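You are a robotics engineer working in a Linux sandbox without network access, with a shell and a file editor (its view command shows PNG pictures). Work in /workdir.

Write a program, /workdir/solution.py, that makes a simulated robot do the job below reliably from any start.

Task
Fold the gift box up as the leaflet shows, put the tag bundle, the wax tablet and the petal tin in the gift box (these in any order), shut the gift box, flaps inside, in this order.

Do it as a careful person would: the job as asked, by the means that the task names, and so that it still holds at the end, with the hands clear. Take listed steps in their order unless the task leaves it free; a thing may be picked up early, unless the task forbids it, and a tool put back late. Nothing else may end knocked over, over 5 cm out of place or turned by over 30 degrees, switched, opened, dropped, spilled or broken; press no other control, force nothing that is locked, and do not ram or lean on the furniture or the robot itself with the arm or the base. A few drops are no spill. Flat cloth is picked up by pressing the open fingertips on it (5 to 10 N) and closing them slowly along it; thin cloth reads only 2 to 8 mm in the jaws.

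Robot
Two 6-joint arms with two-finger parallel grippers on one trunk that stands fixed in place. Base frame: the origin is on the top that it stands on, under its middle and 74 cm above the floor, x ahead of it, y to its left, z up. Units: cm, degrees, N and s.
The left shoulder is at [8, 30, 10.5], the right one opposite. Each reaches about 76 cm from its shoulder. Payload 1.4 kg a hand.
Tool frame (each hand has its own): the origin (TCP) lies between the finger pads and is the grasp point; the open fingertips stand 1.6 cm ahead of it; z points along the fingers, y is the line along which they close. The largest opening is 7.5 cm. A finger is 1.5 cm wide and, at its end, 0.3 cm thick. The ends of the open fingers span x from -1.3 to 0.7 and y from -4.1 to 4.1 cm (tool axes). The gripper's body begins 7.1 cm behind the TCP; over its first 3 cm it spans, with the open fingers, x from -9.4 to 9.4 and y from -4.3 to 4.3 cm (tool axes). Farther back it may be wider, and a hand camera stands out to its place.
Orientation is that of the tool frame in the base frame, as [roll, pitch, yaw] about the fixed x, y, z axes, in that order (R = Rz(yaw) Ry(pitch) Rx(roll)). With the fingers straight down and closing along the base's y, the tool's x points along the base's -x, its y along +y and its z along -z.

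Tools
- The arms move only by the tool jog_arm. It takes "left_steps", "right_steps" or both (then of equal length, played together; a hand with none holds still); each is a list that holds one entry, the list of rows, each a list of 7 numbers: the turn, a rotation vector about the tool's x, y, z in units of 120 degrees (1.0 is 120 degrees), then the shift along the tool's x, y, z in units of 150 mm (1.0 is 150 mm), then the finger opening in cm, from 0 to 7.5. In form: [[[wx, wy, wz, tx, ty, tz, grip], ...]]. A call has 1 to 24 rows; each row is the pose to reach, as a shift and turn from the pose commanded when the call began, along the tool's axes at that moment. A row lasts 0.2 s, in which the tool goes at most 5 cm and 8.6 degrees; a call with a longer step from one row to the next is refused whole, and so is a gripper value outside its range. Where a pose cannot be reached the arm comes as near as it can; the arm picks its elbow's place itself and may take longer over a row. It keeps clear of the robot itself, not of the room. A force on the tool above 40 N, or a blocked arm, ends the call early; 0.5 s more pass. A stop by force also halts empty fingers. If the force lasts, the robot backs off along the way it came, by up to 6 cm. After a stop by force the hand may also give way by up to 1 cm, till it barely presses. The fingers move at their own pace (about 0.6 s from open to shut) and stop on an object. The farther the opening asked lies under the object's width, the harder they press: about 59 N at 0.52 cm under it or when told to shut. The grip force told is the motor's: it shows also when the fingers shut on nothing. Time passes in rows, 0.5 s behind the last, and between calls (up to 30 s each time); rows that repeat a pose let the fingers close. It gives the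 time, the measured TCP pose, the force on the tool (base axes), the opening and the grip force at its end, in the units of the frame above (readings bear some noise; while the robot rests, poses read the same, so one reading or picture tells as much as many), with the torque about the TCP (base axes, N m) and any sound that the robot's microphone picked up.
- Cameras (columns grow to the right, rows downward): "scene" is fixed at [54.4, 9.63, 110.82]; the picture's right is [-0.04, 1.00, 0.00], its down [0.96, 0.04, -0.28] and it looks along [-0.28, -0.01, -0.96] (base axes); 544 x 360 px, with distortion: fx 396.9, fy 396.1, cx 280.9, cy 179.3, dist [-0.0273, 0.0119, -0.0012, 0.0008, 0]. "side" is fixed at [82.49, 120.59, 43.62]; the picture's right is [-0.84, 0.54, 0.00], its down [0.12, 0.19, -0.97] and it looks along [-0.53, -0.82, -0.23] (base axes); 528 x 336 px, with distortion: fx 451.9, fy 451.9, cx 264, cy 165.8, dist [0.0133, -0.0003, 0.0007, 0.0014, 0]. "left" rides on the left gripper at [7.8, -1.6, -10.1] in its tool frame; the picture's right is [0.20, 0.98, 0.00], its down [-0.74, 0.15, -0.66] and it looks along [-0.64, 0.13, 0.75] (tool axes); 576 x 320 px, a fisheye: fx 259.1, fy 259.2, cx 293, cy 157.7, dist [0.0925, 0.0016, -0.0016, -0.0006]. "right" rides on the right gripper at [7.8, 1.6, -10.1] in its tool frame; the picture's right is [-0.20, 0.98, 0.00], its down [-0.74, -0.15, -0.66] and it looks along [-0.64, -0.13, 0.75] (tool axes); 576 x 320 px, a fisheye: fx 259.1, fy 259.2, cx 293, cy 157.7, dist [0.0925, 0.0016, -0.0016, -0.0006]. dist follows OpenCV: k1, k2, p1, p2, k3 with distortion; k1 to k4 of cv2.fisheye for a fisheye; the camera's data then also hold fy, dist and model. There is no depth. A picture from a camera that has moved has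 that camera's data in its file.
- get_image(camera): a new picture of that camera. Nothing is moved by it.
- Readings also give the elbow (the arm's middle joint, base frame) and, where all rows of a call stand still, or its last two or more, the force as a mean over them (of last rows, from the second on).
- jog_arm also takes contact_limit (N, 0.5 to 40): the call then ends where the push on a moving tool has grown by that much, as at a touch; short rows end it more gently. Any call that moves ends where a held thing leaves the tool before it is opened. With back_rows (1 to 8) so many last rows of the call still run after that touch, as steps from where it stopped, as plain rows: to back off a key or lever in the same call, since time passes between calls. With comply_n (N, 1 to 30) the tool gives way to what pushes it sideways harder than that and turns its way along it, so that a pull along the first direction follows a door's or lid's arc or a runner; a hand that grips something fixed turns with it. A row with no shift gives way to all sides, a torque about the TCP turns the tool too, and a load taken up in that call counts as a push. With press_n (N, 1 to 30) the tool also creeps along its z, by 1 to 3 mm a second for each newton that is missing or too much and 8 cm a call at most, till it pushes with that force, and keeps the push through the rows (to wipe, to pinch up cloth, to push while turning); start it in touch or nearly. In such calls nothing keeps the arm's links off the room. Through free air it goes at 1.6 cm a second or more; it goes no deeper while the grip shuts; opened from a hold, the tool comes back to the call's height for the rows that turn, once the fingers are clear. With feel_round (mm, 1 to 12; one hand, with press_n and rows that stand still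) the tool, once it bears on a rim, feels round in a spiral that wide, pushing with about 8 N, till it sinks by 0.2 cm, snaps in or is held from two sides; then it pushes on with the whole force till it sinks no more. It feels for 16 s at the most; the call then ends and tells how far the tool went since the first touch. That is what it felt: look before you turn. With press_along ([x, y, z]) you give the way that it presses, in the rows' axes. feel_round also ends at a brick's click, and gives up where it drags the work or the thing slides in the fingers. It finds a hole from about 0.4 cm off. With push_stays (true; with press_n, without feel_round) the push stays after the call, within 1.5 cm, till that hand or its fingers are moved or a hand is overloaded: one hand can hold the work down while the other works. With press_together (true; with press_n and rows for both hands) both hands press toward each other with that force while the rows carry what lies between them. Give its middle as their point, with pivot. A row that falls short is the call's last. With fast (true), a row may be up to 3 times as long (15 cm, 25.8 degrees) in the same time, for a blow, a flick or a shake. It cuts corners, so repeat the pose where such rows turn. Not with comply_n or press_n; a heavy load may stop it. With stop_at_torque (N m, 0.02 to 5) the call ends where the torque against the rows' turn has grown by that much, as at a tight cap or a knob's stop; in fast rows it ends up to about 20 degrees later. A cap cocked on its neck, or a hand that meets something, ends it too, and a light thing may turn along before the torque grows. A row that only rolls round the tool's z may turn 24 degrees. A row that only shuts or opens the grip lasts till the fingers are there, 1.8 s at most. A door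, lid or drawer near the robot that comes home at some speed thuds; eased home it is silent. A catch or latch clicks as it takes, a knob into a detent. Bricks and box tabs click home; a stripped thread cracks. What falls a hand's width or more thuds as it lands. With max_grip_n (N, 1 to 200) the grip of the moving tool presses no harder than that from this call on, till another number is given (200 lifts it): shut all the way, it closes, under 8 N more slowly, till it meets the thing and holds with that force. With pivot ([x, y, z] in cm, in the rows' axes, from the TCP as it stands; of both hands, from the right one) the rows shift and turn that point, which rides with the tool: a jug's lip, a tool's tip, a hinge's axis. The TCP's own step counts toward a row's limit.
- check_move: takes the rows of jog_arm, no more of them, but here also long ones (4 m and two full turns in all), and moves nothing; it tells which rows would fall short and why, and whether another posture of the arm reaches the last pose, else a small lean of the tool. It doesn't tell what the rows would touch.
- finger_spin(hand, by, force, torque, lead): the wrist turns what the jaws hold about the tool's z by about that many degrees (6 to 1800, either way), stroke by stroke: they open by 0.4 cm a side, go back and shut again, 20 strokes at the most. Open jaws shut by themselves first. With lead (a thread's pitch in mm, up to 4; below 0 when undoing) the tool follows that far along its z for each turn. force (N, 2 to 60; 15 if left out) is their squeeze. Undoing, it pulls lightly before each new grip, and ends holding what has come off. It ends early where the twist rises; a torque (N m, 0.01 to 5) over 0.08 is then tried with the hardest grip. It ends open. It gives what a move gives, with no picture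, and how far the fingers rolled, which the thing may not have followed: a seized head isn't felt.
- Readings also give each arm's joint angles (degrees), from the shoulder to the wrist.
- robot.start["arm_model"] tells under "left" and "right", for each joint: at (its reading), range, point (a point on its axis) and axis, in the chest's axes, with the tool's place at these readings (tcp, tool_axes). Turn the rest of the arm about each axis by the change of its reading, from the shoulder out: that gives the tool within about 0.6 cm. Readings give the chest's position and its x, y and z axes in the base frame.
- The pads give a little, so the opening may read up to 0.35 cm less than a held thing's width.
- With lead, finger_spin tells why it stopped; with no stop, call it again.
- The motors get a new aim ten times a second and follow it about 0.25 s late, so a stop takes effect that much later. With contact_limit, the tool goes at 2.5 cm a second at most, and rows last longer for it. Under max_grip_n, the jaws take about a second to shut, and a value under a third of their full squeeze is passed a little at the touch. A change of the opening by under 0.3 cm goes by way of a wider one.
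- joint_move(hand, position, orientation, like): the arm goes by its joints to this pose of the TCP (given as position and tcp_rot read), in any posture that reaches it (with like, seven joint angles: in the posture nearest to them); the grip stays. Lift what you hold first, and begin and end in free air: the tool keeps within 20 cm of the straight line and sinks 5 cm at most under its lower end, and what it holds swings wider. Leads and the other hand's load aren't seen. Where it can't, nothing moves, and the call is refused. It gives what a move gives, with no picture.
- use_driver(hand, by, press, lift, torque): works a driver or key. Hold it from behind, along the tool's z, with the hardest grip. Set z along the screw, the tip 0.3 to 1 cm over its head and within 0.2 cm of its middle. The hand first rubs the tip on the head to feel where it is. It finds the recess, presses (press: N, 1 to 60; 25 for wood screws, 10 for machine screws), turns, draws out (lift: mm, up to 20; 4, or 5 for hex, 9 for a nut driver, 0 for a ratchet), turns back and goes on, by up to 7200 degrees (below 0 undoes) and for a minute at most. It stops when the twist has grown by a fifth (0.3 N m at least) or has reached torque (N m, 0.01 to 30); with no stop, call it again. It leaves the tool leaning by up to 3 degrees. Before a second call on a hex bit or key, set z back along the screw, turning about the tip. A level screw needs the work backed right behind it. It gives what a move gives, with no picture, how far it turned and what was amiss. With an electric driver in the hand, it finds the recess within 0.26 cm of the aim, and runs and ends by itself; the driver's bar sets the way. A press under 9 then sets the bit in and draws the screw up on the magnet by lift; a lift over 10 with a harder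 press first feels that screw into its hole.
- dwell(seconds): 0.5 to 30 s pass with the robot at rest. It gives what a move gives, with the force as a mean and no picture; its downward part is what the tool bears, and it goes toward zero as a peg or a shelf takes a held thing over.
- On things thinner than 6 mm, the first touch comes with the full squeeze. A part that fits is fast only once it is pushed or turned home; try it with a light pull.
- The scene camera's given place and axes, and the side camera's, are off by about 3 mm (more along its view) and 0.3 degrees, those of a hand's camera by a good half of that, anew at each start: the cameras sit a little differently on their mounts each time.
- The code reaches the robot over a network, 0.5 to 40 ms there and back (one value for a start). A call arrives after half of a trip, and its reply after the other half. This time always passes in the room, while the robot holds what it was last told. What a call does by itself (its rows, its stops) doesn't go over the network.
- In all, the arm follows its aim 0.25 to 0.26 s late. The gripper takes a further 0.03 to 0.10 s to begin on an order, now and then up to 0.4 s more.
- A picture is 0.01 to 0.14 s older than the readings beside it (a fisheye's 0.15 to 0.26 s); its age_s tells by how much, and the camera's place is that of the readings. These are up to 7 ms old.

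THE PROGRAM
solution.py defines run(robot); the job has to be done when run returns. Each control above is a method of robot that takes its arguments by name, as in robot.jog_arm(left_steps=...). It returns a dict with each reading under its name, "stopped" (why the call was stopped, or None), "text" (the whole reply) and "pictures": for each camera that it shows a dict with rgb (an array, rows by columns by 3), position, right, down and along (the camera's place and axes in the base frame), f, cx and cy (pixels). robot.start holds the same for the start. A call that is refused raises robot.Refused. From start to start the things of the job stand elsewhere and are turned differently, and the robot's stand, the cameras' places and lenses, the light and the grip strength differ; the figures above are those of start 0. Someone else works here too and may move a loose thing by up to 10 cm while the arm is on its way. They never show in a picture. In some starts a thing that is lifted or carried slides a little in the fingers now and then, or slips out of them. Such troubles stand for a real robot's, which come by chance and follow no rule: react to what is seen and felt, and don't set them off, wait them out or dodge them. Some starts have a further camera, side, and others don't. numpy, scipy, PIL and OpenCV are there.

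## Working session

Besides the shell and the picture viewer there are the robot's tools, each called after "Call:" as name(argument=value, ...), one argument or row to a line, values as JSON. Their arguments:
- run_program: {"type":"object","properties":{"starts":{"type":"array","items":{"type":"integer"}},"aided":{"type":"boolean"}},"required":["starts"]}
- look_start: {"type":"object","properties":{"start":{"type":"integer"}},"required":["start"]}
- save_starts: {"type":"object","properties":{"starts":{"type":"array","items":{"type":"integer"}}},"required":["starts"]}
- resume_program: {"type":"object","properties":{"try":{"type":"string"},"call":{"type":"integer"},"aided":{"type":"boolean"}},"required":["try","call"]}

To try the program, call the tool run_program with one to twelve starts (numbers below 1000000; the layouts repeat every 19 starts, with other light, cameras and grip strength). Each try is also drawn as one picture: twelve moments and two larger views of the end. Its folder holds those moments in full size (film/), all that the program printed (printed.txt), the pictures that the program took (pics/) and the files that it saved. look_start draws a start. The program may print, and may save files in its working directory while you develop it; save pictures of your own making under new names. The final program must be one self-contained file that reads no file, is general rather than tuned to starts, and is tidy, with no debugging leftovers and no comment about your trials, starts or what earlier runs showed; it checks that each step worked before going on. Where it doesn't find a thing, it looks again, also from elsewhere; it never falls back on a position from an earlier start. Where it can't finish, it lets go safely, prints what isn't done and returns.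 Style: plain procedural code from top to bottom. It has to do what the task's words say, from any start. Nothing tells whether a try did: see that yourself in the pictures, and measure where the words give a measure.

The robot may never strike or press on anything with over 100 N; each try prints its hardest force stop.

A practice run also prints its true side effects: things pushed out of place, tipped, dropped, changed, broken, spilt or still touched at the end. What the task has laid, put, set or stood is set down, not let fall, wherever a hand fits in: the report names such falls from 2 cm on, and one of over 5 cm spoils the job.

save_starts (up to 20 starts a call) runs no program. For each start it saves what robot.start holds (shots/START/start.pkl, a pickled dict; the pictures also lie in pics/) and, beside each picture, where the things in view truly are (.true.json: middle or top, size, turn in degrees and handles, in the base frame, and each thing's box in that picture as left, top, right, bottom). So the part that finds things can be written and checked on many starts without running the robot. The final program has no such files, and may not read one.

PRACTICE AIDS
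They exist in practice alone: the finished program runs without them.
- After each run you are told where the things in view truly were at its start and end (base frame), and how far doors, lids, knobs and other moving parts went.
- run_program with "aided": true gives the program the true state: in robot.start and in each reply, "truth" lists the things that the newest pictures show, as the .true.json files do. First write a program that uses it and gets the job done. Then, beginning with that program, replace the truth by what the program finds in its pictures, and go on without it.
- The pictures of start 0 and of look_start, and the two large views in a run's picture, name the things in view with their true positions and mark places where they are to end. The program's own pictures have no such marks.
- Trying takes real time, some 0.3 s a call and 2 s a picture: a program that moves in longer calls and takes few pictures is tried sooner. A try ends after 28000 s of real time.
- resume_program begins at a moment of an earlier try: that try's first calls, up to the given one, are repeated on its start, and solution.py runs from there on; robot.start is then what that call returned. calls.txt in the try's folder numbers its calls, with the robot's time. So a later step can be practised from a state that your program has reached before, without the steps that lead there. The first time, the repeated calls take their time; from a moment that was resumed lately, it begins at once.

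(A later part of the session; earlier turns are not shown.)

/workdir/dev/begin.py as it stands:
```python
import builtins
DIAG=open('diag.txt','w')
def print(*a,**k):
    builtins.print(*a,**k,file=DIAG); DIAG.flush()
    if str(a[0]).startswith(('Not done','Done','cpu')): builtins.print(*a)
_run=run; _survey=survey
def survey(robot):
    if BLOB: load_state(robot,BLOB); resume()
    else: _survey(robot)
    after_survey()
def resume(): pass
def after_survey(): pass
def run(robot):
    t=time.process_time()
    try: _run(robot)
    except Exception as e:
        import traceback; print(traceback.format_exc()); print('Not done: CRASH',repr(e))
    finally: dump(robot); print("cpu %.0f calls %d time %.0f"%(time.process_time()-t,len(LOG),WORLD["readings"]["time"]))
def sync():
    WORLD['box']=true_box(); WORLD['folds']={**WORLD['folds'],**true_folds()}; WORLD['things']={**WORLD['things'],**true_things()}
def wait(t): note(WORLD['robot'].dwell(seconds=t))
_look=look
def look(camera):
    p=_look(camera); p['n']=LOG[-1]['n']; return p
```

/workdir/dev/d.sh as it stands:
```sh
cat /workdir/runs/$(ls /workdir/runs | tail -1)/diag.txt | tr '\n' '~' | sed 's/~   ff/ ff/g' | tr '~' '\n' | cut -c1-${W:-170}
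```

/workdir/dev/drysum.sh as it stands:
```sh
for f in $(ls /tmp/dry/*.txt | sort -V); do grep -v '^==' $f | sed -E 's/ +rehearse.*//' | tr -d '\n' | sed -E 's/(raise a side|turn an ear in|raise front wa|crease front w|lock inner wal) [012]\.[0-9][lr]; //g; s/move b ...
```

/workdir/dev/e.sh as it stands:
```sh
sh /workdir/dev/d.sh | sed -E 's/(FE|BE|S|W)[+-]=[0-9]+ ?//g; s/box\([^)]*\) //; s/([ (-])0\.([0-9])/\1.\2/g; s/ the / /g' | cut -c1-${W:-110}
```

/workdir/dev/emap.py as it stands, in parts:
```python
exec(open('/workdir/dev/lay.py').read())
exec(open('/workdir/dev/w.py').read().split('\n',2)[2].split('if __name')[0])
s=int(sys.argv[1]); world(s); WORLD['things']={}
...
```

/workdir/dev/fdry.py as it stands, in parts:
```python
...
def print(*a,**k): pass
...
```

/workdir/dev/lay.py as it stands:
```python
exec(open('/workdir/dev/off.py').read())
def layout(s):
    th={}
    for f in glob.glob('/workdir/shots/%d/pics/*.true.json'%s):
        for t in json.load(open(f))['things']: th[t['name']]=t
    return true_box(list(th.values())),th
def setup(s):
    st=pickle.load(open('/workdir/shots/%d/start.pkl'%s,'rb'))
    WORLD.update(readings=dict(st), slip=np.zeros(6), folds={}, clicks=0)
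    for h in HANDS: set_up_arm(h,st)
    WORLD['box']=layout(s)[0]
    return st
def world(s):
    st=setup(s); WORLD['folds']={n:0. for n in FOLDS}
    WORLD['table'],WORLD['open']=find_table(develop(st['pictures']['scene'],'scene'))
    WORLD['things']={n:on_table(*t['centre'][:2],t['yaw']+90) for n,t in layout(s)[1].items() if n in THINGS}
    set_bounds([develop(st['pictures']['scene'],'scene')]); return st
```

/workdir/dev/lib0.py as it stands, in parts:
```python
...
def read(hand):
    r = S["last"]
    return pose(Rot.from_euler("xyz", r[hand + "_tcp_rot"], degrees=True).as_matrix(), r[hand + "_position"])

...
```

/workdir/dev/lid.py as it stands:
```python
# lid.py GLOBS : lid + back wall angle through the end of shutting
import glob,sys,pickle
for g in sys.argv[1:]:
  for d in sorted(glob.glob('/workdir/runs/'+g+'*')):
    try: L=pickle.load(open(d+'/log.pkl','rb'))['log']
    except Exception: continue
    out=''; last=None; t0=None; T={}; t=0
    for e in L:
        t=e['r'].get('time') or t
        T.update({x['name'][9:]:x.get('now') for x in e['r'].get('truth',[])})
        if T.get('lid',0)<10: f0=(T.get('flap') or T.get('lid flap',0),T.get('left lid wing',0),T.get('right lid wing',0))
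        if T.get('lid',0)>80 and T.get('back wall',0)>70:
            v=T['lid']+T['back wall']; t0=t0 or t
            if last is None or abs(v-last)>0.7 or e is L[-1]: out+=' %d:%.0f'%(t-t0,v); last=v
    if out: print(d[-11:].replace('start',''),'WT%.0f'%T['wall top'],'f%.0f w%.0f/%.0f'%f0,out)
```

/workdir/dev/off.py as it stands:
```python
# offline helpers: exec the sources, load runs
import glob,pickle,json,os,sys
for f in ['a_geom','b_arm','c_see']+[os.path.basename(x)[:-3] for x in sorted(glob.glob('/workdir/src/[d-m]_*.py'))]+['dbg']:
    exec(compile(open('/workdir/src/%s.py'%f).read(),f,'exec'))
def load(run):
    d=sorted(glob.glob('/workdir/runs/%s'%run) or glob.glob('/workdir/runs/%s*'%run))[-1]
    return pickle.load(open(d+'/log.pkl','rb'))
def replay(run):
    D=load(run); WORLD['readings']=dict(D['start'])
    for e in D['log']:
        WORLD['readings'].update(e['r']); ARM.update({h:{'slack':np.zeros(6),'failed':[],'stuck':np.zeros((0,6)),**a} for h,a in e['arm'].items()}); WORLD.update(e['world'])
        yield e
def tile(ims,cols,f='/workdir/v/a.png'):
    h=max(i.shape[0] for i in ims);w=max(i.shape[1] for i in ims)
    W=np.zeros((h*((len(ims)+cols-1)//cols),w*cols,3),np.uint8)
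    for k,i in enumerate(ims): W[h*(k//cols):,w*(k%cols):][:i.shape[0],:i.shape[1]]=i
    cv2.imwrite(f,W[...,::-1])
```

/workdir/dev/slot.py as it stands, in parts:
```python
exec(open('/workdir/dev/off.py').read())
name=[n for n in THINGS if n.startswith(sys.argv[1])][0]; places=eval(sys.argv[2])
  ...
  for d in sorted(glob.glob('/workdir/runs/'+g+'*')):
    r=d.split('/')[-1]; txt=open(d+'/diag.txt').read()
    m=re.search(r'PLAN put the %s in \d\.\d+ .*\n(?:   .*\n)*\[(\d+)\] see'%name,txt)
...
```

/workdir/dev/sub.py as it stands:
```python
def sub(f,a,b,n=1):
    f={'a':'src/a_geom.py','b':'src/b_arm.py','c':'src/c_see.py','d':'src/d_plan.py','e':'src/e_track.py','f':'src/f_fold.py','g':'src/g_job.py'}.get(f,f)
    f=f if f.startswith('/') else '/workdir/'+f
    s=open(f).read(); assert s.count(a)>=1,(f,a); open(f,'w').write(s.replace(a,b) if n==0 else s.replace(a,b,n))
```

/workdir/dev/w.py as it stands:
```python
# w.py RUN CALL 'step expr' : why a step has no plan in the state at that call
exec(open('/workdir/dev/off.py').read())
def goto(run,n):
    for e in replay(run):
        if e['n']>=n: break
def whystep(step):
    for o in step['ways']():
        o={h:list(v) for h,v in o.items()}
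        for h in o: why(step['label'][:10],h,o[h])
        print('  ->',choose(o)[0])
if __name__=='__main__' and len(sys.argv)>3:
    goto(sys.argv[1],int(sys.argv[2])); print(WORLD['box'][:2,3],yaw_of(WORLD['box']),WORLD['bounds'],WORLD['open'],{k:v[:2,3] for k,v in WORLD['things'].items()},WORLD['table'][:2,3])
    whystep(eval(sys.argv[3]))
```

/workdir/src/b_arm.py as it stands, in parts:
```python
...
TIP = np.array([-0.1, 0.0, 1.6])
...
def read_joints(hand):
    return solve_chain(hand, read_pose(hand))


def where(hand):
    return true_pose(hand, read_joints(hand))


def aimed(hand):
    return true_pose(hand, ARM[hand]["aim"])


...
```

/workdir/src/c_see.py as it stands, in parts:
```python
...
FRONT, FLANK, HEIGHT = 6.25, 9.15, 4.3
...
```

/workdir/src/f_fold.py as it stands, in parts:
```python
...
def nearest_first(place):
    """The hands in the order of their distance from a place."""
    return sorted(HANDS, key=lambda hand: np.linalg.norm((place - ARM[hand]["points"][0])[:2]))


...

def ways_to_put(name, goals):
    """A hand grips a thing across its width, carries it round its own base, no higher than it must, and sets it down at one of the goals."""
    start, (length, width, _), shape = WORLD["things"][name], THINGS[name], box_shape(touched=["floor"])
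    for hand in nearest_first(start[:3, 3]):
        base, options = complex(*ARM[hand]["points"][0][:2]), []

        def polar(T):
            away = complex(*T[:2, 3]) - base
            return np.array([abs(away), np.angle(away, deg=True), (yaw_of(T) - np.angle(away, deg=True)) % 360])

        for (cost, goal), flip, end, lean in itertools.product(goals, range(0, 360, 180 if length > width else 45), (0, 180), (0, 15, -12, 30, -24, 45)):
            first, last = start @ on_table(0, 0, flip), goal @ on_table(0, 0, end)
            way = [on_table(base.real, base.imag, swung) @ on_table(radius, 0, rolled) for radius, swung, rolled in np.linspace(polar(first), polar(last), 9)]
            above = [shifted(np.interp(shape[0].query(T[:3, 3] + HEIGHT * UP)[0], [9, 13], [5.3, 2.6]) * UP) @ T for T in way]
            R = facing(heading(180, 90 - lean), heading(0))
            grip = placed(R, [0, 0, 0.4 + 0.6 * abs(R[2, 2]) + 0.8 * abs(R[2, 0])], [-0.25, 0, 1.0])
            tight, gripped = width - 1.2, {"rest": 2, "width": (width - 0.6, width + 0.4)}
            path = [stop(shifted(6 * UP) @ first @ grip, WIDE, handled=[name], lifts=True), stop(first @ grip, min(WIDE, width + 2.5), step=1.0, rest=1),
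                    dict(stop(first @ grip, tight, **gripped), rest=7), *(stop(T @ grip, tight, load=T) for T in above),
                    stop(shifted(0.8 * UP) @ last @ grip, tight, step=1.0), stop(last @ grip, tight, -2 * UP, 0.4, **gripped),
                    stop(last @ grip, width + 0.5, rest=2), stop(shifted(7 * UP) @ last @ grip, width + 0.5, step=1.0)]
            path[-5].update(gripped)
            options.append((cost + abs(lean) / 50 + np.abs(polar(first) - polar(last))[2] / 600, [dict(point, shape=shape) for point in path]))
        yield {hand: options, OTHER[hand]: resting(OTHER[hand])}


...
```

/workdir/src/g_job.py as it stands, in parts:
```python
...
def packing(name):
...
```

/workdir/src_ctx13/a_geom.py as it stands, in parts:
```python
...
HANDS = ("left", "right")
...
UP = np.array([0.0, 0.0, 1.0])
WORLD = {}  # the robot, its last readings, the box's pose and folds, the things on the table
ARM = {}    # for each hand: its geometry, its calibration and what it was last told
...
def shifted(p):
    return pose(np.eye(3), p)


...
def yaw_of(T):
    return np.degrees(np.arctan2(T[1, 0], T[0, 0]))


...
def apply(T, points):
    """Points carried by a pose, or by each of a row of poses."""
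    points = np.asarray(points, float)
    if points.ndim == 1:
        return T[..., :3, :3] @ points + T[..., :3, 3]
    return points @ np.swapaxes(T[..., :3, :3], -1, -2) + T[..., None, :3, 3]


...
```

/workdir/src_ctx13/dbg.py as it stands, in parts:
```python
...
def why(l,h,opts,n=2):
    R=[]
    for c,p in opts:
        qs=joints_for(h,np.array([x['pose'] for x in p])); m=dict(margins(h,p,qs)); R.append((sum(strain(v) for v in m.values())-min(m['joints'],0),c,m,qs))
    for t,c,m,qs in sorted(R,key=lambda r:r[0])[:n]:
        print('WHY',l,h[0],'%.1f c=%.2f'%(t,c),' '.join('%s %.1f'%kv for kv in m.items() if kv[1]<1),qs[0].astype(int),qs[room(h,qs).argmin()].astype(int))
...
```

```bash
cd /workdir; W=150 sh dev/e.sh | sed -n '/after make room/,$p' | grep -v '^\[[0-9]*\]   *[0-9]*:' | cut -c1-130 | head -90
```

```text
[456] after make room for tin: FW=89 WT=90 IW=89 BW=36 FLAP=72 
PLAN put petal tin in inf
   rehearse [22.  4.] -60 [0.4 .2] [0.7]
PLAN move petal tin aside 1.31 | l az90 dip90 cam-90 | r az102 dip70 cam-77 joints 1.2 | gap 37.5
[459] see pet .91 sll(.1 .1 -.0) ERR pet(.2 -.2 8)
   FAILED
[467] see pet .92 sll(.2 -.0 -.1) ERR pet(-.1 -.2 19)
[467] after move petal tin aside: FW=89 WT=90 IW=89 BW=36 FLAP=72 
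PLAN move petal tin aside 1.84 | l az146 dip90 cam-34 | r az102 dip70 cam-77 joints 1.2 | gap 32.8
   resync left [-.47 -.5   .27  1.79 -.89  .28]
[471] see pet .92 sll(.1 .1 .1) ERR pet(-.1 -.2 15)
[480] see pet .90 sll(-.1 .1 .1) ERR pet(-.2 -.2 14)
[480] after move petal tin aside: FW=89 WT=90 IW=89 BW=36 FLAP=72 
PLAN move box within reach .51 | r az90 dip75 cam-90 | l az102 dip70 cam-80 joints 1.5 | gap 18.1
[483] see  .91 slr(-.0 .1 .2) ERR box(.08 .13 .1)
[491] see box .95 slr(.1 .0 -.1) ERR box(-.06 .08 .2)
[491] after move box within reach: FW=89 WT=89 IW=90 BW=36 FLAP=72 
PLAN put petal tin in inf
PLAN get petal tin into open inf
   rehearse [23. -9.] -90 [0.2] [0.3]
   rehearse [ 22. -11.] -103 [0.2] [0.2]
   rehearse [21. -8.] -90 [0.2] [0.5]
   rehearse [23. -4.] -82 [0.2] [0.2]
PLAN move box within reach .46 | r az90 dip75 cam-90 | l az60 dip70 cam-122 joints 1.5 | gap 18.3
[494] see  .97 slr(.0 .1 .0) ERR box(-.01 .08 .2)
[502] see box .94 slr(-.0 .1 .0) ERR box(.02 .06 .2)
[502] after move box within reach: FW=89 WT=88 IW=91 BW=36 FLAP=72 
PLAN put petal tin in inf
PLAN get petal tin into open .61 | l az32 dip60 cam-41 | r az80 dip70 cam-99 joints 1.2 | gap 43.9
[505] see pet .92 sll(.0 .0 .0) ERR pet(-.1 -.0 9)
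[511] see pet .94 sll(.1 .3 .4) ERR pet(-.2 .1 -8)
[511] after get petal tin into open: FW=89 WT=88 IW=91 BW=36 FLAP=72 
PLAN put petal tin in inf
   rehearse [22.  4.] -60 [0.5 .2] [0.3]
PLAN move petal tin aside 1.46 | l az10 dip60 cam-63 | r az81 dip70 cam-98 joints 1.2 | gap 42.9
[514] see pet .93 sll(.1 -.0 .1) ERR pet(-.0 .0 3)
[520] see pet .92 sll(-.0 .1 .1) ERR pet(-.2 -.1 -2)
[520] after move petal tin aside: FW=89 WT=88 IW=91 BW=36 FLAP=72 
PLAN move box within reach .70 | r az90 dip75 cam-90 things 1.4 | l az81 dip70 cam-101 joints 1.5 | gap 18.1
[523] see  .93 slr(-.0 .1 .1) ERR box(.02 .04 .0)
[531] see box .95 slr(-.1 .2 .3) ERR box(-.07 .01 .0)
[531] after move box within reach: FW=89 WT=88 IW=91 BW=35 FLAP=72 
PLAN put petal tin in inf
PLAN put petal tin in inf
   rehearse [22. -5.] -65 [0.2] [0.6]
PLAN move box within reach .46 | r az90 dip75 cam-90 | l az60 dip70 cam-122 joints 1.5 | gap 18.3
[534] see  .97 slr(-.1 .0 .1) ERR box(-.10 .05 .2)
[542] see box .95 slr(-.0 -.0 -.0) ERR box(-.07 .04 .1)
[542] after move box within reach: FW=89 WT=87 IW=92 FLAP=72 
PLAN put petal tin in 5.04 | l az-74 dip90 cam106 joints .0 lag 1.1 fingers 1.0 load .1 | r az65 dip70 cam-115 joints 1.2 | gap 13
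PLAN get petal tin into open .98 | l az-45 dip80 cam-45 | r az65 dip70 cam-115 joints 1.2 | gap 36.9
[545] see pet .92 sll(.0 .0 .0) ERR pet(-.1 .1 -7)
[551] see pet .91 sll(.0 -.0 -.0) ERR pet(-.3 -.4 13)
[551] after get petal tin into open: FW=89 WT=87 IW=92 FLAP=72 
PLAN put petal tin in inf
   rehearse [22.13 -4.61] -65 [] [0.2]
   rehearse [23. -9.] -90 [0.1] [0.1]
   rehearse [ 22. -11.] -103 [0.1] [0.6]
PLAN move box within reach .43 | r az90 dip90 cam-90 | l az64 dip70 cam-117 joints 1.5 | gap 24.8
[554] see  .97 slr(-.1 .1 .1) ERR box(-.10 .14 .4)
[562] see box .93 slr(.1 .1 .1) ERR box(.07 .07 -.2)
[562] after move box within reach: FW=89 WT=86 IW=93 FLAP=72 
PLAN put petal tin in inf
PLAN get petal tin into open .41 | l az24 dip80 cam-76 | r az88 dip70 cam-91 joints 1.2 | gap 40.7
[565] see pet .92 sll(.1 -.0 -.0) ERR pet(-.0 -.3 25)
[571] see pet .92 sll(.3 .3 .1) ERR pet(-.0 -.2 11)
[571] after get petal tin into open: FW=89 WT=86 IW=93 FLAP=72 
PLAN put petal tin in inf
   rehearse [22.  4.] -60 [0.6 .2] [0.5]
PLAN move petal tin aside 1.66 | l az81 dip90 cam-99 | r az88 dip70 cam-91 joints 1.2 | gap 37.7
[574] see pet .92 sll(.2 .1 .0) ERR pet(.1 .1 -2)
PLAN   anew inf
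PLAN move petal tin aside 1.68 | l az113 dip90 cam-67 | r az89 dip70 cam-91 joints 1.2 | gap 39.7
[578] see pet .92 sll(.2 .1 -.0) ERR pet(.1 .1 6)
[588] see pet .91 sll(.1 .2 .1) ERR pet(-.3 -.1 14)
[588] after move petal tin aside: FW=89 WT=86 IW=93 FLAP=72 
PLAN move box within reach .53 | r az90 dip75 cam-90 | l az88 dip70 cam-93 joints 1.5 | gap 18.1
[591] see  .93 slr(.0 .1 .1) ERR box(.07 .08 -.2)
[599] see box .95 slr(.0 -.0 -.0) ERR box(-.11 .05 -.3)
[599] after move box within reach: FW=89 WT=86 IW=94 BW=35 FLAP=72 
PLAN put petal tin in inf
Not done: could not put petal tin in.
cpu 128 calls 181 time 1700
```

```bash
cd /workdir; pkill -f dryall; pkill xargs; pkill -f dev/dry.py; export OMP_NUM_THREADS=1 OPENBLAS_NUM_THREADS=1; cat > /tmp/t.py <<'E'
exec(open('/workdir/dev/w.py').read())
for e in replay('074_start82'):
    if e['n'] in (456,491,502,511,531,599):
        for h in HANDS: ARM[h]['failed']=[]
        print(e['n'],WORLD['box'][:2,3],'%.0f'%yaw_of(WORLD['box']),WORLD['things']['petal tin'][:2,3])
        for o in packing('petal tin')['ways']():
            h=next(iter(o)); why('',h,o[h],1)
E
python3 /tmp/t.py; W=150 sh dev/e.sh | sed -n '/^\[459/,/^\[467/p'
```

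```text
456 [ 22.6  -11.27] -103 [23.86 20.11]
WHY  l 43.0 c=0.37 fingers -2.0 load -2.4 [ 28 -19 129  56  93  17] [ 68  35  63  73 101  57]
WHY  r 45.6 c=0.64 palm 0.5 fingers -1.9 load -2.7 [ 73  46  50  60 108  37] [ 60 -10 121  60 117  70]
491 [22.  4.] -60 [24.11 26.87]
WHY  l 15.4 c=0.32 load -1.0 [ -4 -19 129  69  89  88] [ -4 -19 129  69  89  88]
WHY  r 57.0 c=0.91 itself 0.1 palm -1.4 fingers -1.9 load -2.2 [ 76  46  56  36 110  23] [ 75   5 130   9 118  35]
502 [23. -4.] -82 [24.11 26.87]
WHY  l 36.8 c=0.35 fingers -1.6 load -2.0 [ -4 -19 129  69  89  88] [ 69  20  86  73  89 -99]
WHY  r 69.2 c=1.01 itself 0.6 palm -0.9 fingers -2.6 load -2.8 [ 68  43  61  31  73 -15] [ 72  -1 136  23 128  57]
511 [23.03 -3.59] -81 [24.36 17.87]
WHY  l 42.2 c=0.61 joints 0.6 palm 0.5 fingers -2.0 load -2.3 [ 12 -13 128  65  77  93] [ 56  29  81  81  93 -17]
WHY  r 64.2 c=1.07 itself 0.6 palm -1.2 fingers -2.7 load -2.3 [ 58  38  68  51  48 -56] [ 58  38  68  51  48 -56]
531 [22.  4.] -60 [24.61 26.62]
WHY  l 14.4 c=0.31 load -0.6 [ -3 -17 128  69  89  85] [ 66   7 103  69  89 -80]
WHY  r 60.8 c=0.98 itself 0.1 palm -0.7 fingers -2.4 load -2.4 [ 68  42  63  29  76 -12] [ 75   5 130   9 118  35]
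599 [22.  4.] -60 [24.21 28.74]
WHY  l 1.3 c=0.31 load 0.3 [ -9 -18 129  69  89  82] [ 66   7 103  69  89 -80]
WHY  r 56.7 c=0.91 itself 0.1 palm -1.4 fingers -1.6 load -2.4 [ 76  53  44  42 110  24] [ 76  53  44  42 110  24]
[459] see pet .91 sll(.1 .1 -.0) ERR pet(.2 -.2 8)
[460]   2: | l tip(-30.7 -4.7 .1) d(-.0 .7 -.3) F(-1 1 3) w7.16
[461]   3: | l tip(-30.6 -4.7 .3) d(.1 .7 -.1) F(0 2 0) w3.39
   FAILED
[467] see pet .92 sll(.2 -.0 -.1) ERR pet(-.1 -.2 19)
```

```bash
cd /workdir; export OMP_NUM_THREADS=1 OPENBLAS_NUM_THREADS=1; cat > dev/pick.py <<'E'
exec(open('/workdir/dev/off.py').read())
R=[]
for g in sys.argv[1:]:
  for d in sorted(glob.glob('/workdir/runs/'+g+'*')):
    r=d.split('/')[-1]; txt=open(d+'/diag.txt').read()
    at={int(m[2]):m[1] for m in re.finditer(r'\] see (tag|wax|pet) .*\n\[(\d+)\]   2:',txt)}
    prev=None
    for e in replay(r):
        if prev: R.append(prev+(WORLD['readings'][prev[3]+'_width'],)); prev=None
        if e['n'] in at:
            h=min(HANDS,key=lambda h:aimed(h)[2,3]); A=aimed(h)
            dd=A[:3,:3].T@(apply(where(h),TIP)-apply(A,TIP))
            prev=(r[:3]+r[-2:],e['n'],at[e['n']],h,dd,read_joints(h)-ARM[h]['aim'],ARM[h]['lead'],ARM[h]['aim'].round(0))
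R.sort(key=lambda x:-abs(x[4][0]))
print(len(R),np.std([x[4] for x in R],0),np.mean([x[4] for x in R],0))
for k,x in enumerate(R):
    if k<5 or x[-1]<3.6 or (x[2]=='pet' and x[-1]<4.3): print(*x)
E
python3 dev/pick.py 059 066 073 074
```

```text
134 [0.22 0.19 0.16] [0.05 0.02 0.06]
07380 469 wax right [-0.74  0.14 -0.31] [ 0.4  -0.08 -0.93 -0.26 -0.36  0.81] [-0.42  0.9   0.9  -0.75  0.62  0.58] [-24.   0. 128.  50.  93. -12.] 3.74
07382 451 pet left [-0.74  0.27  0.36] [-0.7   0.73 -0.04 -1.88 -0.17 -0.71] [-0.42  0.9   0.9  -0.75 -0.62  0.58] [ 28.  -0. 129.  52.  89.   2.] 3.52
07482 460 pet left [-0.71  0.04  0.31] [-0.23  0.5   0.05 -1.82  0.25 -0.49] [ 0.42  0.9   0.9  -0.75  0.62  0.58] [ 26.  -0. 129.  52.  90.  15.] 3.39
05953 324 tag right [0.69 0.35 0.28] [-0.3   0.65  0.44  0.94 -0.12 -0.67] [-0.26  0.9   0.9  -0.75 -0.55 -0.58] [ 46.  -1. 130.  53.  90. -32.] 4.74
07380 482 tag right [-0.65  0.07 -0.05] [ 0.46  0.03 -0.39 -0.28 -1.13  0.55] [-0.42  0.9   0.9  -0.75  0.62 -0.58] [-57.  -4. 133.  50.  93. -48.] 4.71
07389 45 pet left [ 0.42  0.24 -0.09] [-0.39 -0.28  0.23 -0.14  0.94 -0.12] [-0.42  0.9   0.9  -0.75  0.06  0.58] [ 59.   8. 120.  54.  88. -54.] 3.41
```

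```bash
cd /workdir; export OMP_NUM_THREADS=1 OPENBLAS_NUM_THREADS=1; python3 - <<'E'
exec(open('/workdir/dev/sub.py').read())
sub('f', '''def ways_to_put(name, goals):''', '''def clear_heights(way, points):
    """How high a thing must be carried at each pose of a way to pass over the points near it."""
    beyond = np.maximum(0, cdist([T[:2, 3] for T in way], points[:, :2]) - 8.5)
    return (points[:, 2] + 1 - 0.7 * beyond).max(1)


def ways_to_put(name, goals):''')
sub('f', '''    for hand in nearest_first(start[:3, 3]):
        base, options = complex''', '''    for hand, ceiling in itertools.product(nearest_first(start[:3, 3]), (5.3, 15)):
        base, options = complex''')
sub('f', '''            above = [shifted(np.interp(shape[0].query(T[:3, 3] + HEIGHT * UP)[0], [9, 13], [5.3, 2.6]) * UP) @ T for T in way]
''', '''            heights = np.clip(clear_heights(way, shape[1]), 2.6, ceiling)
            above = [shifted(height * UP) @ T for T, height in zip(way, heights)]
''')
sub('f', '''            options.append((cost + abs(lean) / 50 + np.abs(polar(first) - polar(last))[2] / 600, [dict(point, shape=shape) for point in path]))
''', '''            cost += abs(lean) / 50 + np.abs(polar(first) - polar(last))[2] / 600 + max(0, heights.max() - 5.3) / 4
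            options.append((cost, [dict(point, shape=shape) for point in path]))
''')
E
grep -n HEIGHT src/*.py | head; time python3 /tmp/t.py | grep -v " r "
```

```text
src/c_see.py:6:FRONT, FLANK, HEIGHT = 6.25, 9.15, 4.3
456 [ 22.6  -11.27] -103 [23.86 20.11]
WHY  l 40.2 c=0.74 itself 0.0 palm 0.6 fingers -1.6 load -2.2 [ 18 -31 138  50  71 -32] [ 18 -28 150  34  71 -32]
WHY  l 0.5 c=2.70  [ 42 -21 131  61 118  74] [ 45 -15 112  73 117  72]
491 [22.  4.] -60 [24.11 26.87]
WHY  l 15.4 c=0.32 load -1.0 [ -4 -19 129  69  89  88] [ -4 -19 129  69  89  88]
WHY  l 1.5 c=2.58 joints 0.7 palm 0.2 [ 10 -22 130  63 101  57] [ 10 -20 112  80 101  57]
502 [23. -4.] -82 [24.11 26.87]
WHY  l 36.8 c=0.35 fingers -1.6 load -2.0 [ -4 -19 129  69  89  88] [ 69  20  86  73  89 -99]
WHY  l 0.7 c=2.68 joints 0.6 [  7 -19 128  69  74 -79] [  7 -19 117  80  74 -79]
511 [23.03 -3.59] -81 [24.36 17.87]
WHY  l 42.2 c=0.61 joints 0.6 palm 0.5 fingers -2.0 load -2.3 [ 12 -13 128  65  77  93] [ 56  29  81  81  93 -17]
WHY  l 15.0 c=2.38 joints 0.2 palm 0.5 fingers -0.0 [ 12 -13 128  65  77  93] [33  7 91 84 77 79]
531 [22.  4.] -60 [24.61 26.62]
WHY  l 14.4 c=0.31 load -0.6 [ -3 -17 128  69  89  85] [ 66   7 103  69  89 -80]
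WHY  l 1.8 c=2.22 joints 0.2 [  8  -7 121  67  89   7] [  8  -8 104  84  89   7]
599 [22.  4.] -60 [24.21 28.74]
WHY  l 1.3 c=0.31 load 0.3 [ -9 -18 129  69  89  82] [ 66   7 103  69  89 -80]
WHY  l 1.6 c=2.20 joints 0.2 [  2  -9 122  67  89   5] [  2  -9 105  84  89   5]
real	0m17.975s
user	0m17.708s
sys	0m0.098s
```

```bash
cd /workdir; sed -i 's/^FRONT, FLANK, HEIGHT = 6.25, 9.15, 4.3/FRONT, FLANK = 6.25, 9.15/' src/c_see.py; grep -ln HEIGHT dev/dry.py dev/off.py src/*; dev/mk.sh x58 073_start82 418; (nohup dev/dryall.sh > /dev/null 2>&1 &); cat src/a_geom.py; sed -n 1,12p src/c_see.py
```

```text
import functools
import itertools
import re

import cv2
import numpy as np
from scipy.spatial import cKDTree
from scipy.spatial.distance import cdist
from scipy.spatial.transform import Rotation

HANDS = ("left", "right")
SIDE = {"left": 1, "right": -1}
OTHER = {"left": "right", "right": "left"}
NEAR = {1: "left", -1: "right"}
UP = np.array([0.0, 0.0, 1.0])

WORLD = {}  # the robot, its last readings, the box's pose and folds, the things on the table
ARM = {}    # for each hand: its geometry, its calibration and what it was last told


class Unfinished(Exception):
    """What keeps the job from being done."""


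# ---------------------------------------------------------------- geometry

def unit(v):
    v = np.asarray(v, float)
    return v / np.linalg.norm(v)


def pose(R, p):
    T = np.zeros(np.broadcast_shapes(np.shape(R)[:-2], np.shape(p)[:-1]) + (4, 4))
    T[..., :3, :3], T[..., :3, 3], T[..., 3, 3] = R, p, 1
    return T


def shifted(p):
    return pose(np.eye(3), p)


def turn(axis, degrees):
    x, y, z = unit(axis)
    K = np.array([[0, -z, y], [z, 0, -x], [-y, x, 0]])
    angle = np.radians(degrees)[..., None, None]
    return np.eye(3) + np.sin(angle) * K + (1 - np.cos(angle)) * (K @ K)


def about(point, axis, degrees):
    R = turn(axis, degrees)
    return pose(R, point - R @ np.asarray(point, float))


def nudge(x):
    """A motion given as three shifts in cm and a rotation vector in degrees."""
    return pose(cv2.Rodrigues(np.radians(x[3:6]))[0], x[:3])


def on_table(x, y, yaw):
    return pose(turn(UP, yaw), [x, y, 0])


def yaw_of(T):
    return np.degrees(np.arctan2(T[1, 0], T[0, 0]))


def inverse(T):
    return np.linalg.inv(T)


def apply(T, points):
    """Points carried by a pose, or by each of a row of poses."""
    points = np.asarray(points, float)
    if points.ndim == 1:
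        return T[..., :3, :3] @ points + T[..., :3, 3]
    return points @ np.swapaxes(T[..., :3, :3], -1, -2) + T[..., None, :3, 3]


def between(A, B):
    D = inverse(A) @ B
    return np.concatenate([D[..., :3, 3], Rotation.from_matrix(D[..., :3, :3]).as_rotvec(degrees=True)], -1)


def heading(azimuth, dip=0.0):
    a, d = np.radians([azimuth, dip])
    return np.array([np.cos(a) * np.cos(d), np.sin(a) * np.cos(d), -np.sin(d)])


def facing(z, x):
    """The orientation whose z is z and whose x is as near x as can be."""
    z = unit(z)
    x = unit(x - z * (z @ x))
    return np.column_stack([x, np.cross(z, x), z])


def placed(R, at, point):
    """The pose of orientation R that has its own `point` at `at`."""
    return pose(R, np.asarray(at, float) - R @ np.asarray(point, float))

# ---------------------------------------------------------------- the box and the cameras

# The box's frame: origin under the middle of its floor, x to the front wall, y to the left side, z up.
CARD = 0.3
FRONT, FLANK = 6.25, 9.15
THINGS = {"tag bundle": (8.0, 4.8, 1.6), "wax tablet": (6.2, 3.8, 1.6), "petal tin": (4.6, 4.6, 1.7)}
OBLONG = ["tag bundle", "wax tablet"]
# Corners of a finger (y from its pad outward) and of half the gripper's body, as the hand's own camera sees them.
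FINGER_CORNERS = np.array([[0.3, 0, 1.6], [-0.6, 0, 1.6], [-0.6, 0.4, 1.6], [0.6, 0, -6.5], [0.6, 2.2, -4.2], [0.6, 2.2, -6.5], [-9, 0, -5], [-3, 2.2, -3]])
PALM_CORNERS = np.array([[0.8, 0, -6.4], [0.8, 4.5, -6.4], [0.8, 4.5, -12], [0.8, 0, -12]])
```

Call:
resume_program(
  try="073_start82",
  call=418,
  aided=true,
)

```text
start 82: the program ran to its end; ended at 1583 s after 125 calls; force stops 0; side effects: none; picture: runs/075_start82/film.png
truly, at the start (base frame, cm): gift box middle [18.5, -9.0, 0.2], turned 89.0 degrees; tag bundle middle [24.5, -36.4, 0.8], turned -45.0 degrees; gift box inside top [18.3, -9.0, 0.3], turned 89.0 degrees; wax tablet middle [17.9, -48.0, 0.8], turned -111.0 degrees; petal tin middle [17.5, 13.9, 0.9], turned -156.0 degrees; gift box left front ear middle [26.8, -20.5, 0.2], turned to -0.0 degrees (shut 90.0, open 0.0); gift box inner wall middle [31.8, -9.3, 0.2], turned to -0.0 degrees (shut 90.0, open 0.0); gift box wall top middle [29.4, -9.3, 0.2], turned to -0.0 degrees (shut 90.0, open 0.0); gift box left side middle [18.2, -20.3, 0.2], turned to 0.0 degrees (shut 90.0, open 0.0); gift box front wall middle [26.9, -9.2, 0.2], turned to -0.0 degrees (shut 90.0, open 0.0); gift box right front ear middle [27.3, 2.1, 0.2], turned to -0.0 degrees (shut 90.0, open 0.0); gift box left back ear middle [9.8, -20.1, 0.2], turned to 0.0 degrees (shut 90.0, open 0.0); gift box right side middle [18.7, 2.3, 0.2], turned to 0.0 degrees (shut 90.0, open 0.0); gift box back wall middle [10.0, -8.8, 0.2], turned to -0.0 degrees (shut 90.0, open 0.0); gift box left lid wing middle [1.6, -18.9, 0.2], turned to 0.0 degrees (shut 90.0, open 0.0); gift box right back ear middle [10.4, 2.5, 0.2], turned to 0.0 degrees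 (shut 90.0, open 0.0)
truly, at the end (base frame, cm): gift box middle [22.5, -12.2, 0.2], turned -13.0 degrees; tag bundle middle [27.8, -13.5, 1.1], turned -13.0 degrees; gift box inside top [22.5, -12.0, 0.3], turned -13.0 degrees; wax tablet middle [16.3, -10.7, 1.1], turned -13.0 degrees; petal tin middle [22.1, -11.5, 1.2], turned -147.0 degrees; gift box right front ear middle [27.5, -19.4, 2.3], turned to 89.5 degrees (shut 90.0, open 0.0); gift box right side middle [31.4, -14.2, 2.3], turned to 89.7 degrees (shut 90.0, open 0.0); gift box right lid wing middle [31.2, -13.7, 2.8], turned to 87.5 degrees (shut 90.0, open 0.0); gift box wall top middle [21.2, -18.0, 4.5], turned to 90.2 degrees (shut 90.0, open 0.0); gift box front wall middle [21.1, -18.3, 2.3], turned to 89.3 degrees (shut 90.0, open 0.0); gift box lid flap middle [21.4, -17.2, 2.6], turned to 85.9 degrees (shut 90.0, open 0.0); gift box inner wall middle [21.3, -17.6, 2.3], turned to 88.8 degrees (shut 90.0, open 0.0); gift box lid middle [22.7, -11.5, 4.4], turned to 93.6 degrees (shut 90.0, open 0.0); gift box right back ear middle [30.4, -7.9, 2.3], turned to 89.3 degrees (shut 90.0, open 0.0); gift box left front ear middle [14.9, -16.6, 2.3], turned to 89.5 degrees (shut 90.0, open 0.0); gift box back wall middle [23.9, -6.0, 2.3], turned to 87.1 degrees (shut 90.0, open 0.0)
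truly, parts that move: gift box left front ear turns from 90 (shut) to 0 (open) degrees: -0 at the start, -0 to 89.5 on the way, 89.5 at the end; gift box inner wall turns from 90 (shut) to 0 (open) degrees: -0 at the start, -0 to 88.8 on the way, 88.8 at the end; gift box wall top turns from 90 (shut) to 0 (open) degrees: -0 at the start, -0 to 90.3 on the way, 90.2 at the end; gift box left side turns from 90 (shut) to 0 (open) degrees: 0 at the start, 0 to 89.7 on the way, 89.7 at the end; gift box front wall turns from 90 (shut) to 0 (open) degrees: -0 at the start, -0 to 89.3 on the way, 89.3 at the end; gift box right front ear turns from 90 (shut) to 0 (open) degrees: -0 at the start, -0 to 89.5 on the way, 89.5 at the end; gift box left back ear turns from 90 (shut) to 0 (open) degrees: 0 at the start, 0 to 92.2 on the way, 89.3 at the end; gift box right side turns from 90 (shut) to 0 (open) degrees: 0 at the start, 0 to 89.7 on the way, 89.7 at the end
Not done: test done.
cpu 73 calls 125 time 1583
```

```bash
cd /workdir; W=60 sh dev/e.sh | grep 'PLAN\|FAIL'; python3 dev/inb.py 075; python3 dev/lid.py 075
```

```text
PLAN put tag bundle in .93 | r az150 dip90 cam-30 finge
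PLAN put wax tablet in 1.75 | r az82 dip75 cam-98 walls 
PLAN make room for tin .37 | r az180 dip90 cam-0 | l az
PLAN put petal tin in 3.40 | l az129 dip60 cam-51 | r az
PLAN put petal tin in 3.40 | l az129 dip60 cam-51 | r az
PLAN   anew inf
PLAN put petal tin in 3.41 | l az96 dip75 cam-84 joints 
   FAILED
PLAN put petal tin in 3.79 | l az101 dip75 cam-79 joints
PLAN put petal tin in 3.79 | l az101 dip75 cam-79 joints
PLAN   anew inf
PLAN put petal tin in 4.07 | l az116 dip75 cam-64 joints
PLAN get petal tin into open 1.49 | l az116 dip75 ca
PLAN   anew inf
PLAN get petal tin into open .89 | l az128 dip90 ca
PLAN put petal tin in 3.51 | l az122 dip75 cam-58 joints
PLAN   anew inf
PLAN put petal tin in 3.35 | l az90 dip75 cam-90 joints 
PLAN shut lid .64 | l az0 dip38 cam-90 | r az180 dip68 
07582 181 tag aim(-0.6 4.6) see(-0.6 4.6) p(0.1 4.8) m(0.2 5.4) |wax aim(-0.4 -5.1) see(-0.4 -5.1) p(-0.2 -5.0) m(-0.2 -6.3) |pet aim(-0.3 -0.6) see(-0.3 -0.6) p(-0.6 -0.6)
075_82 WT90 f72 w85/86  0:170 0:177 8:183 41:181 48:181
```

```bash
cd /workdir; sh dev/drysum.sh; ps aux | grep -c dry; wc -l src/*.py; cat dev/mk.sh
```

```text
raise a side inf;mv 0.8l; press tabs hom 1.3l; B 1.3l; press tabs hom 1.3l; W 2.8l;mv 0.7r; W 2.0l; W 1.8l; F 2.9l;F 2.9l; press tabs hom 0.4r; put wax 1.6r; put tag inf; get tag 1.3r; put tag 1.1r; make room for  0.4r; put petal 3.3l;mv 0.5r; put petal 3.2l; shut lid 0.8l; DONE RESULT 0 112s 344

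raise a side inf;move petal1.6l; mv 0.9l; press tabs hom 1.2r; B 2.0l; press tabs hom 1.2r; W inf;mv 0.8l; W 1.7r; W 2.2r; F 3.5r;mv 0.5l; F 2.2r; press tabs hom 0.5l; put wax inf;mv 0.5l; put wax 1.7r; put tag 4.1r;mv 0.5l; put tag 4.1r; get tag 1.3r; put tag inf;mv 0.5l; put tag inf; get tag 0.3r; put tag 4.5r; make room for  0.5l; put petal 0.8l; shut lid 0.8r; DONE RESULT 1 197s 376

raise a side inf;move tag 1.0r; mv 1.2l; press tabs hom 1.2l; B 1.8l; press tabs hom 1.3l; W inf;move tag 0.9r; mv 0.6r; W 2.1l; W 1.6l; F 3.1l;mv 0.4r; F 2.2l; press tabs hom 0.4r; put tag inf;mv 0.5r; put tag 1.1r; put wax inf; get wax 1.7r; put wax 1.8r; make room for  0.4r; put petal 3.6l; get petal 0.6l; put petal 3.4l;mv 0.4r; put petal 3.6l; shut lid 0.7l; DONE RESULT 2 167s 377

raise a side inf;mv 1.1l; turn an ear in 2.9l;press tabs hom 1.1l; B 2.1l; press tabs hom 1.4l; W 2.4r; W 1.4r; F 2.3l; press tabs hom 1.4l; put tag inf;mv 0.8l; put tag 1.3r; put wax 1.2r; make room for  0.5r; put petal 2.1l; shut lid 0.8l; DONE RESULT 3 83s 339

raise a side inf; 

raise a side inf;move wax 1.2r; mv 0.7l; 

7
    98 src/a_geom.py
   279 src/b_arm.py
   373 src/c_see.py
   264 src/d_plan.py
    91 src/dbg.py
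   180 src/e_track.py
   424 src/f_fold.py
   433 src/g_job.py
  2142 total
#!/bin/bash
# mk.sh experiment [run call]  -> solution.py (dev build); run+call embed the program state for resume_program
cd /workdir
cat src/[a-m]_*.py src/dbg.py dev/begin.py dev/$1.py > solution.py
if [ -n "$2" ]; then python3 - $2 $3 >> solution.py <<'PY'
import pickle,sys,glob,base64
L=pickle.load(open(sorted(glob.glob('runs/%s'%sys.argv[1]) or glob.glob('runs/%s*'%sys.argv[1]))[-1]+'/log.pkl','rb'))['log']
e=[e for e in L if e['n']==int(sys.argv[2])][0]
print("BLOB='%s'"%base64.b64encode(pickle.dumps({k:e[k] for k in ('arm','world','n')})).decode())
PY
else echo "BLOB=None" >> solution.py; fi
python3 -m py_compile solution.py
```

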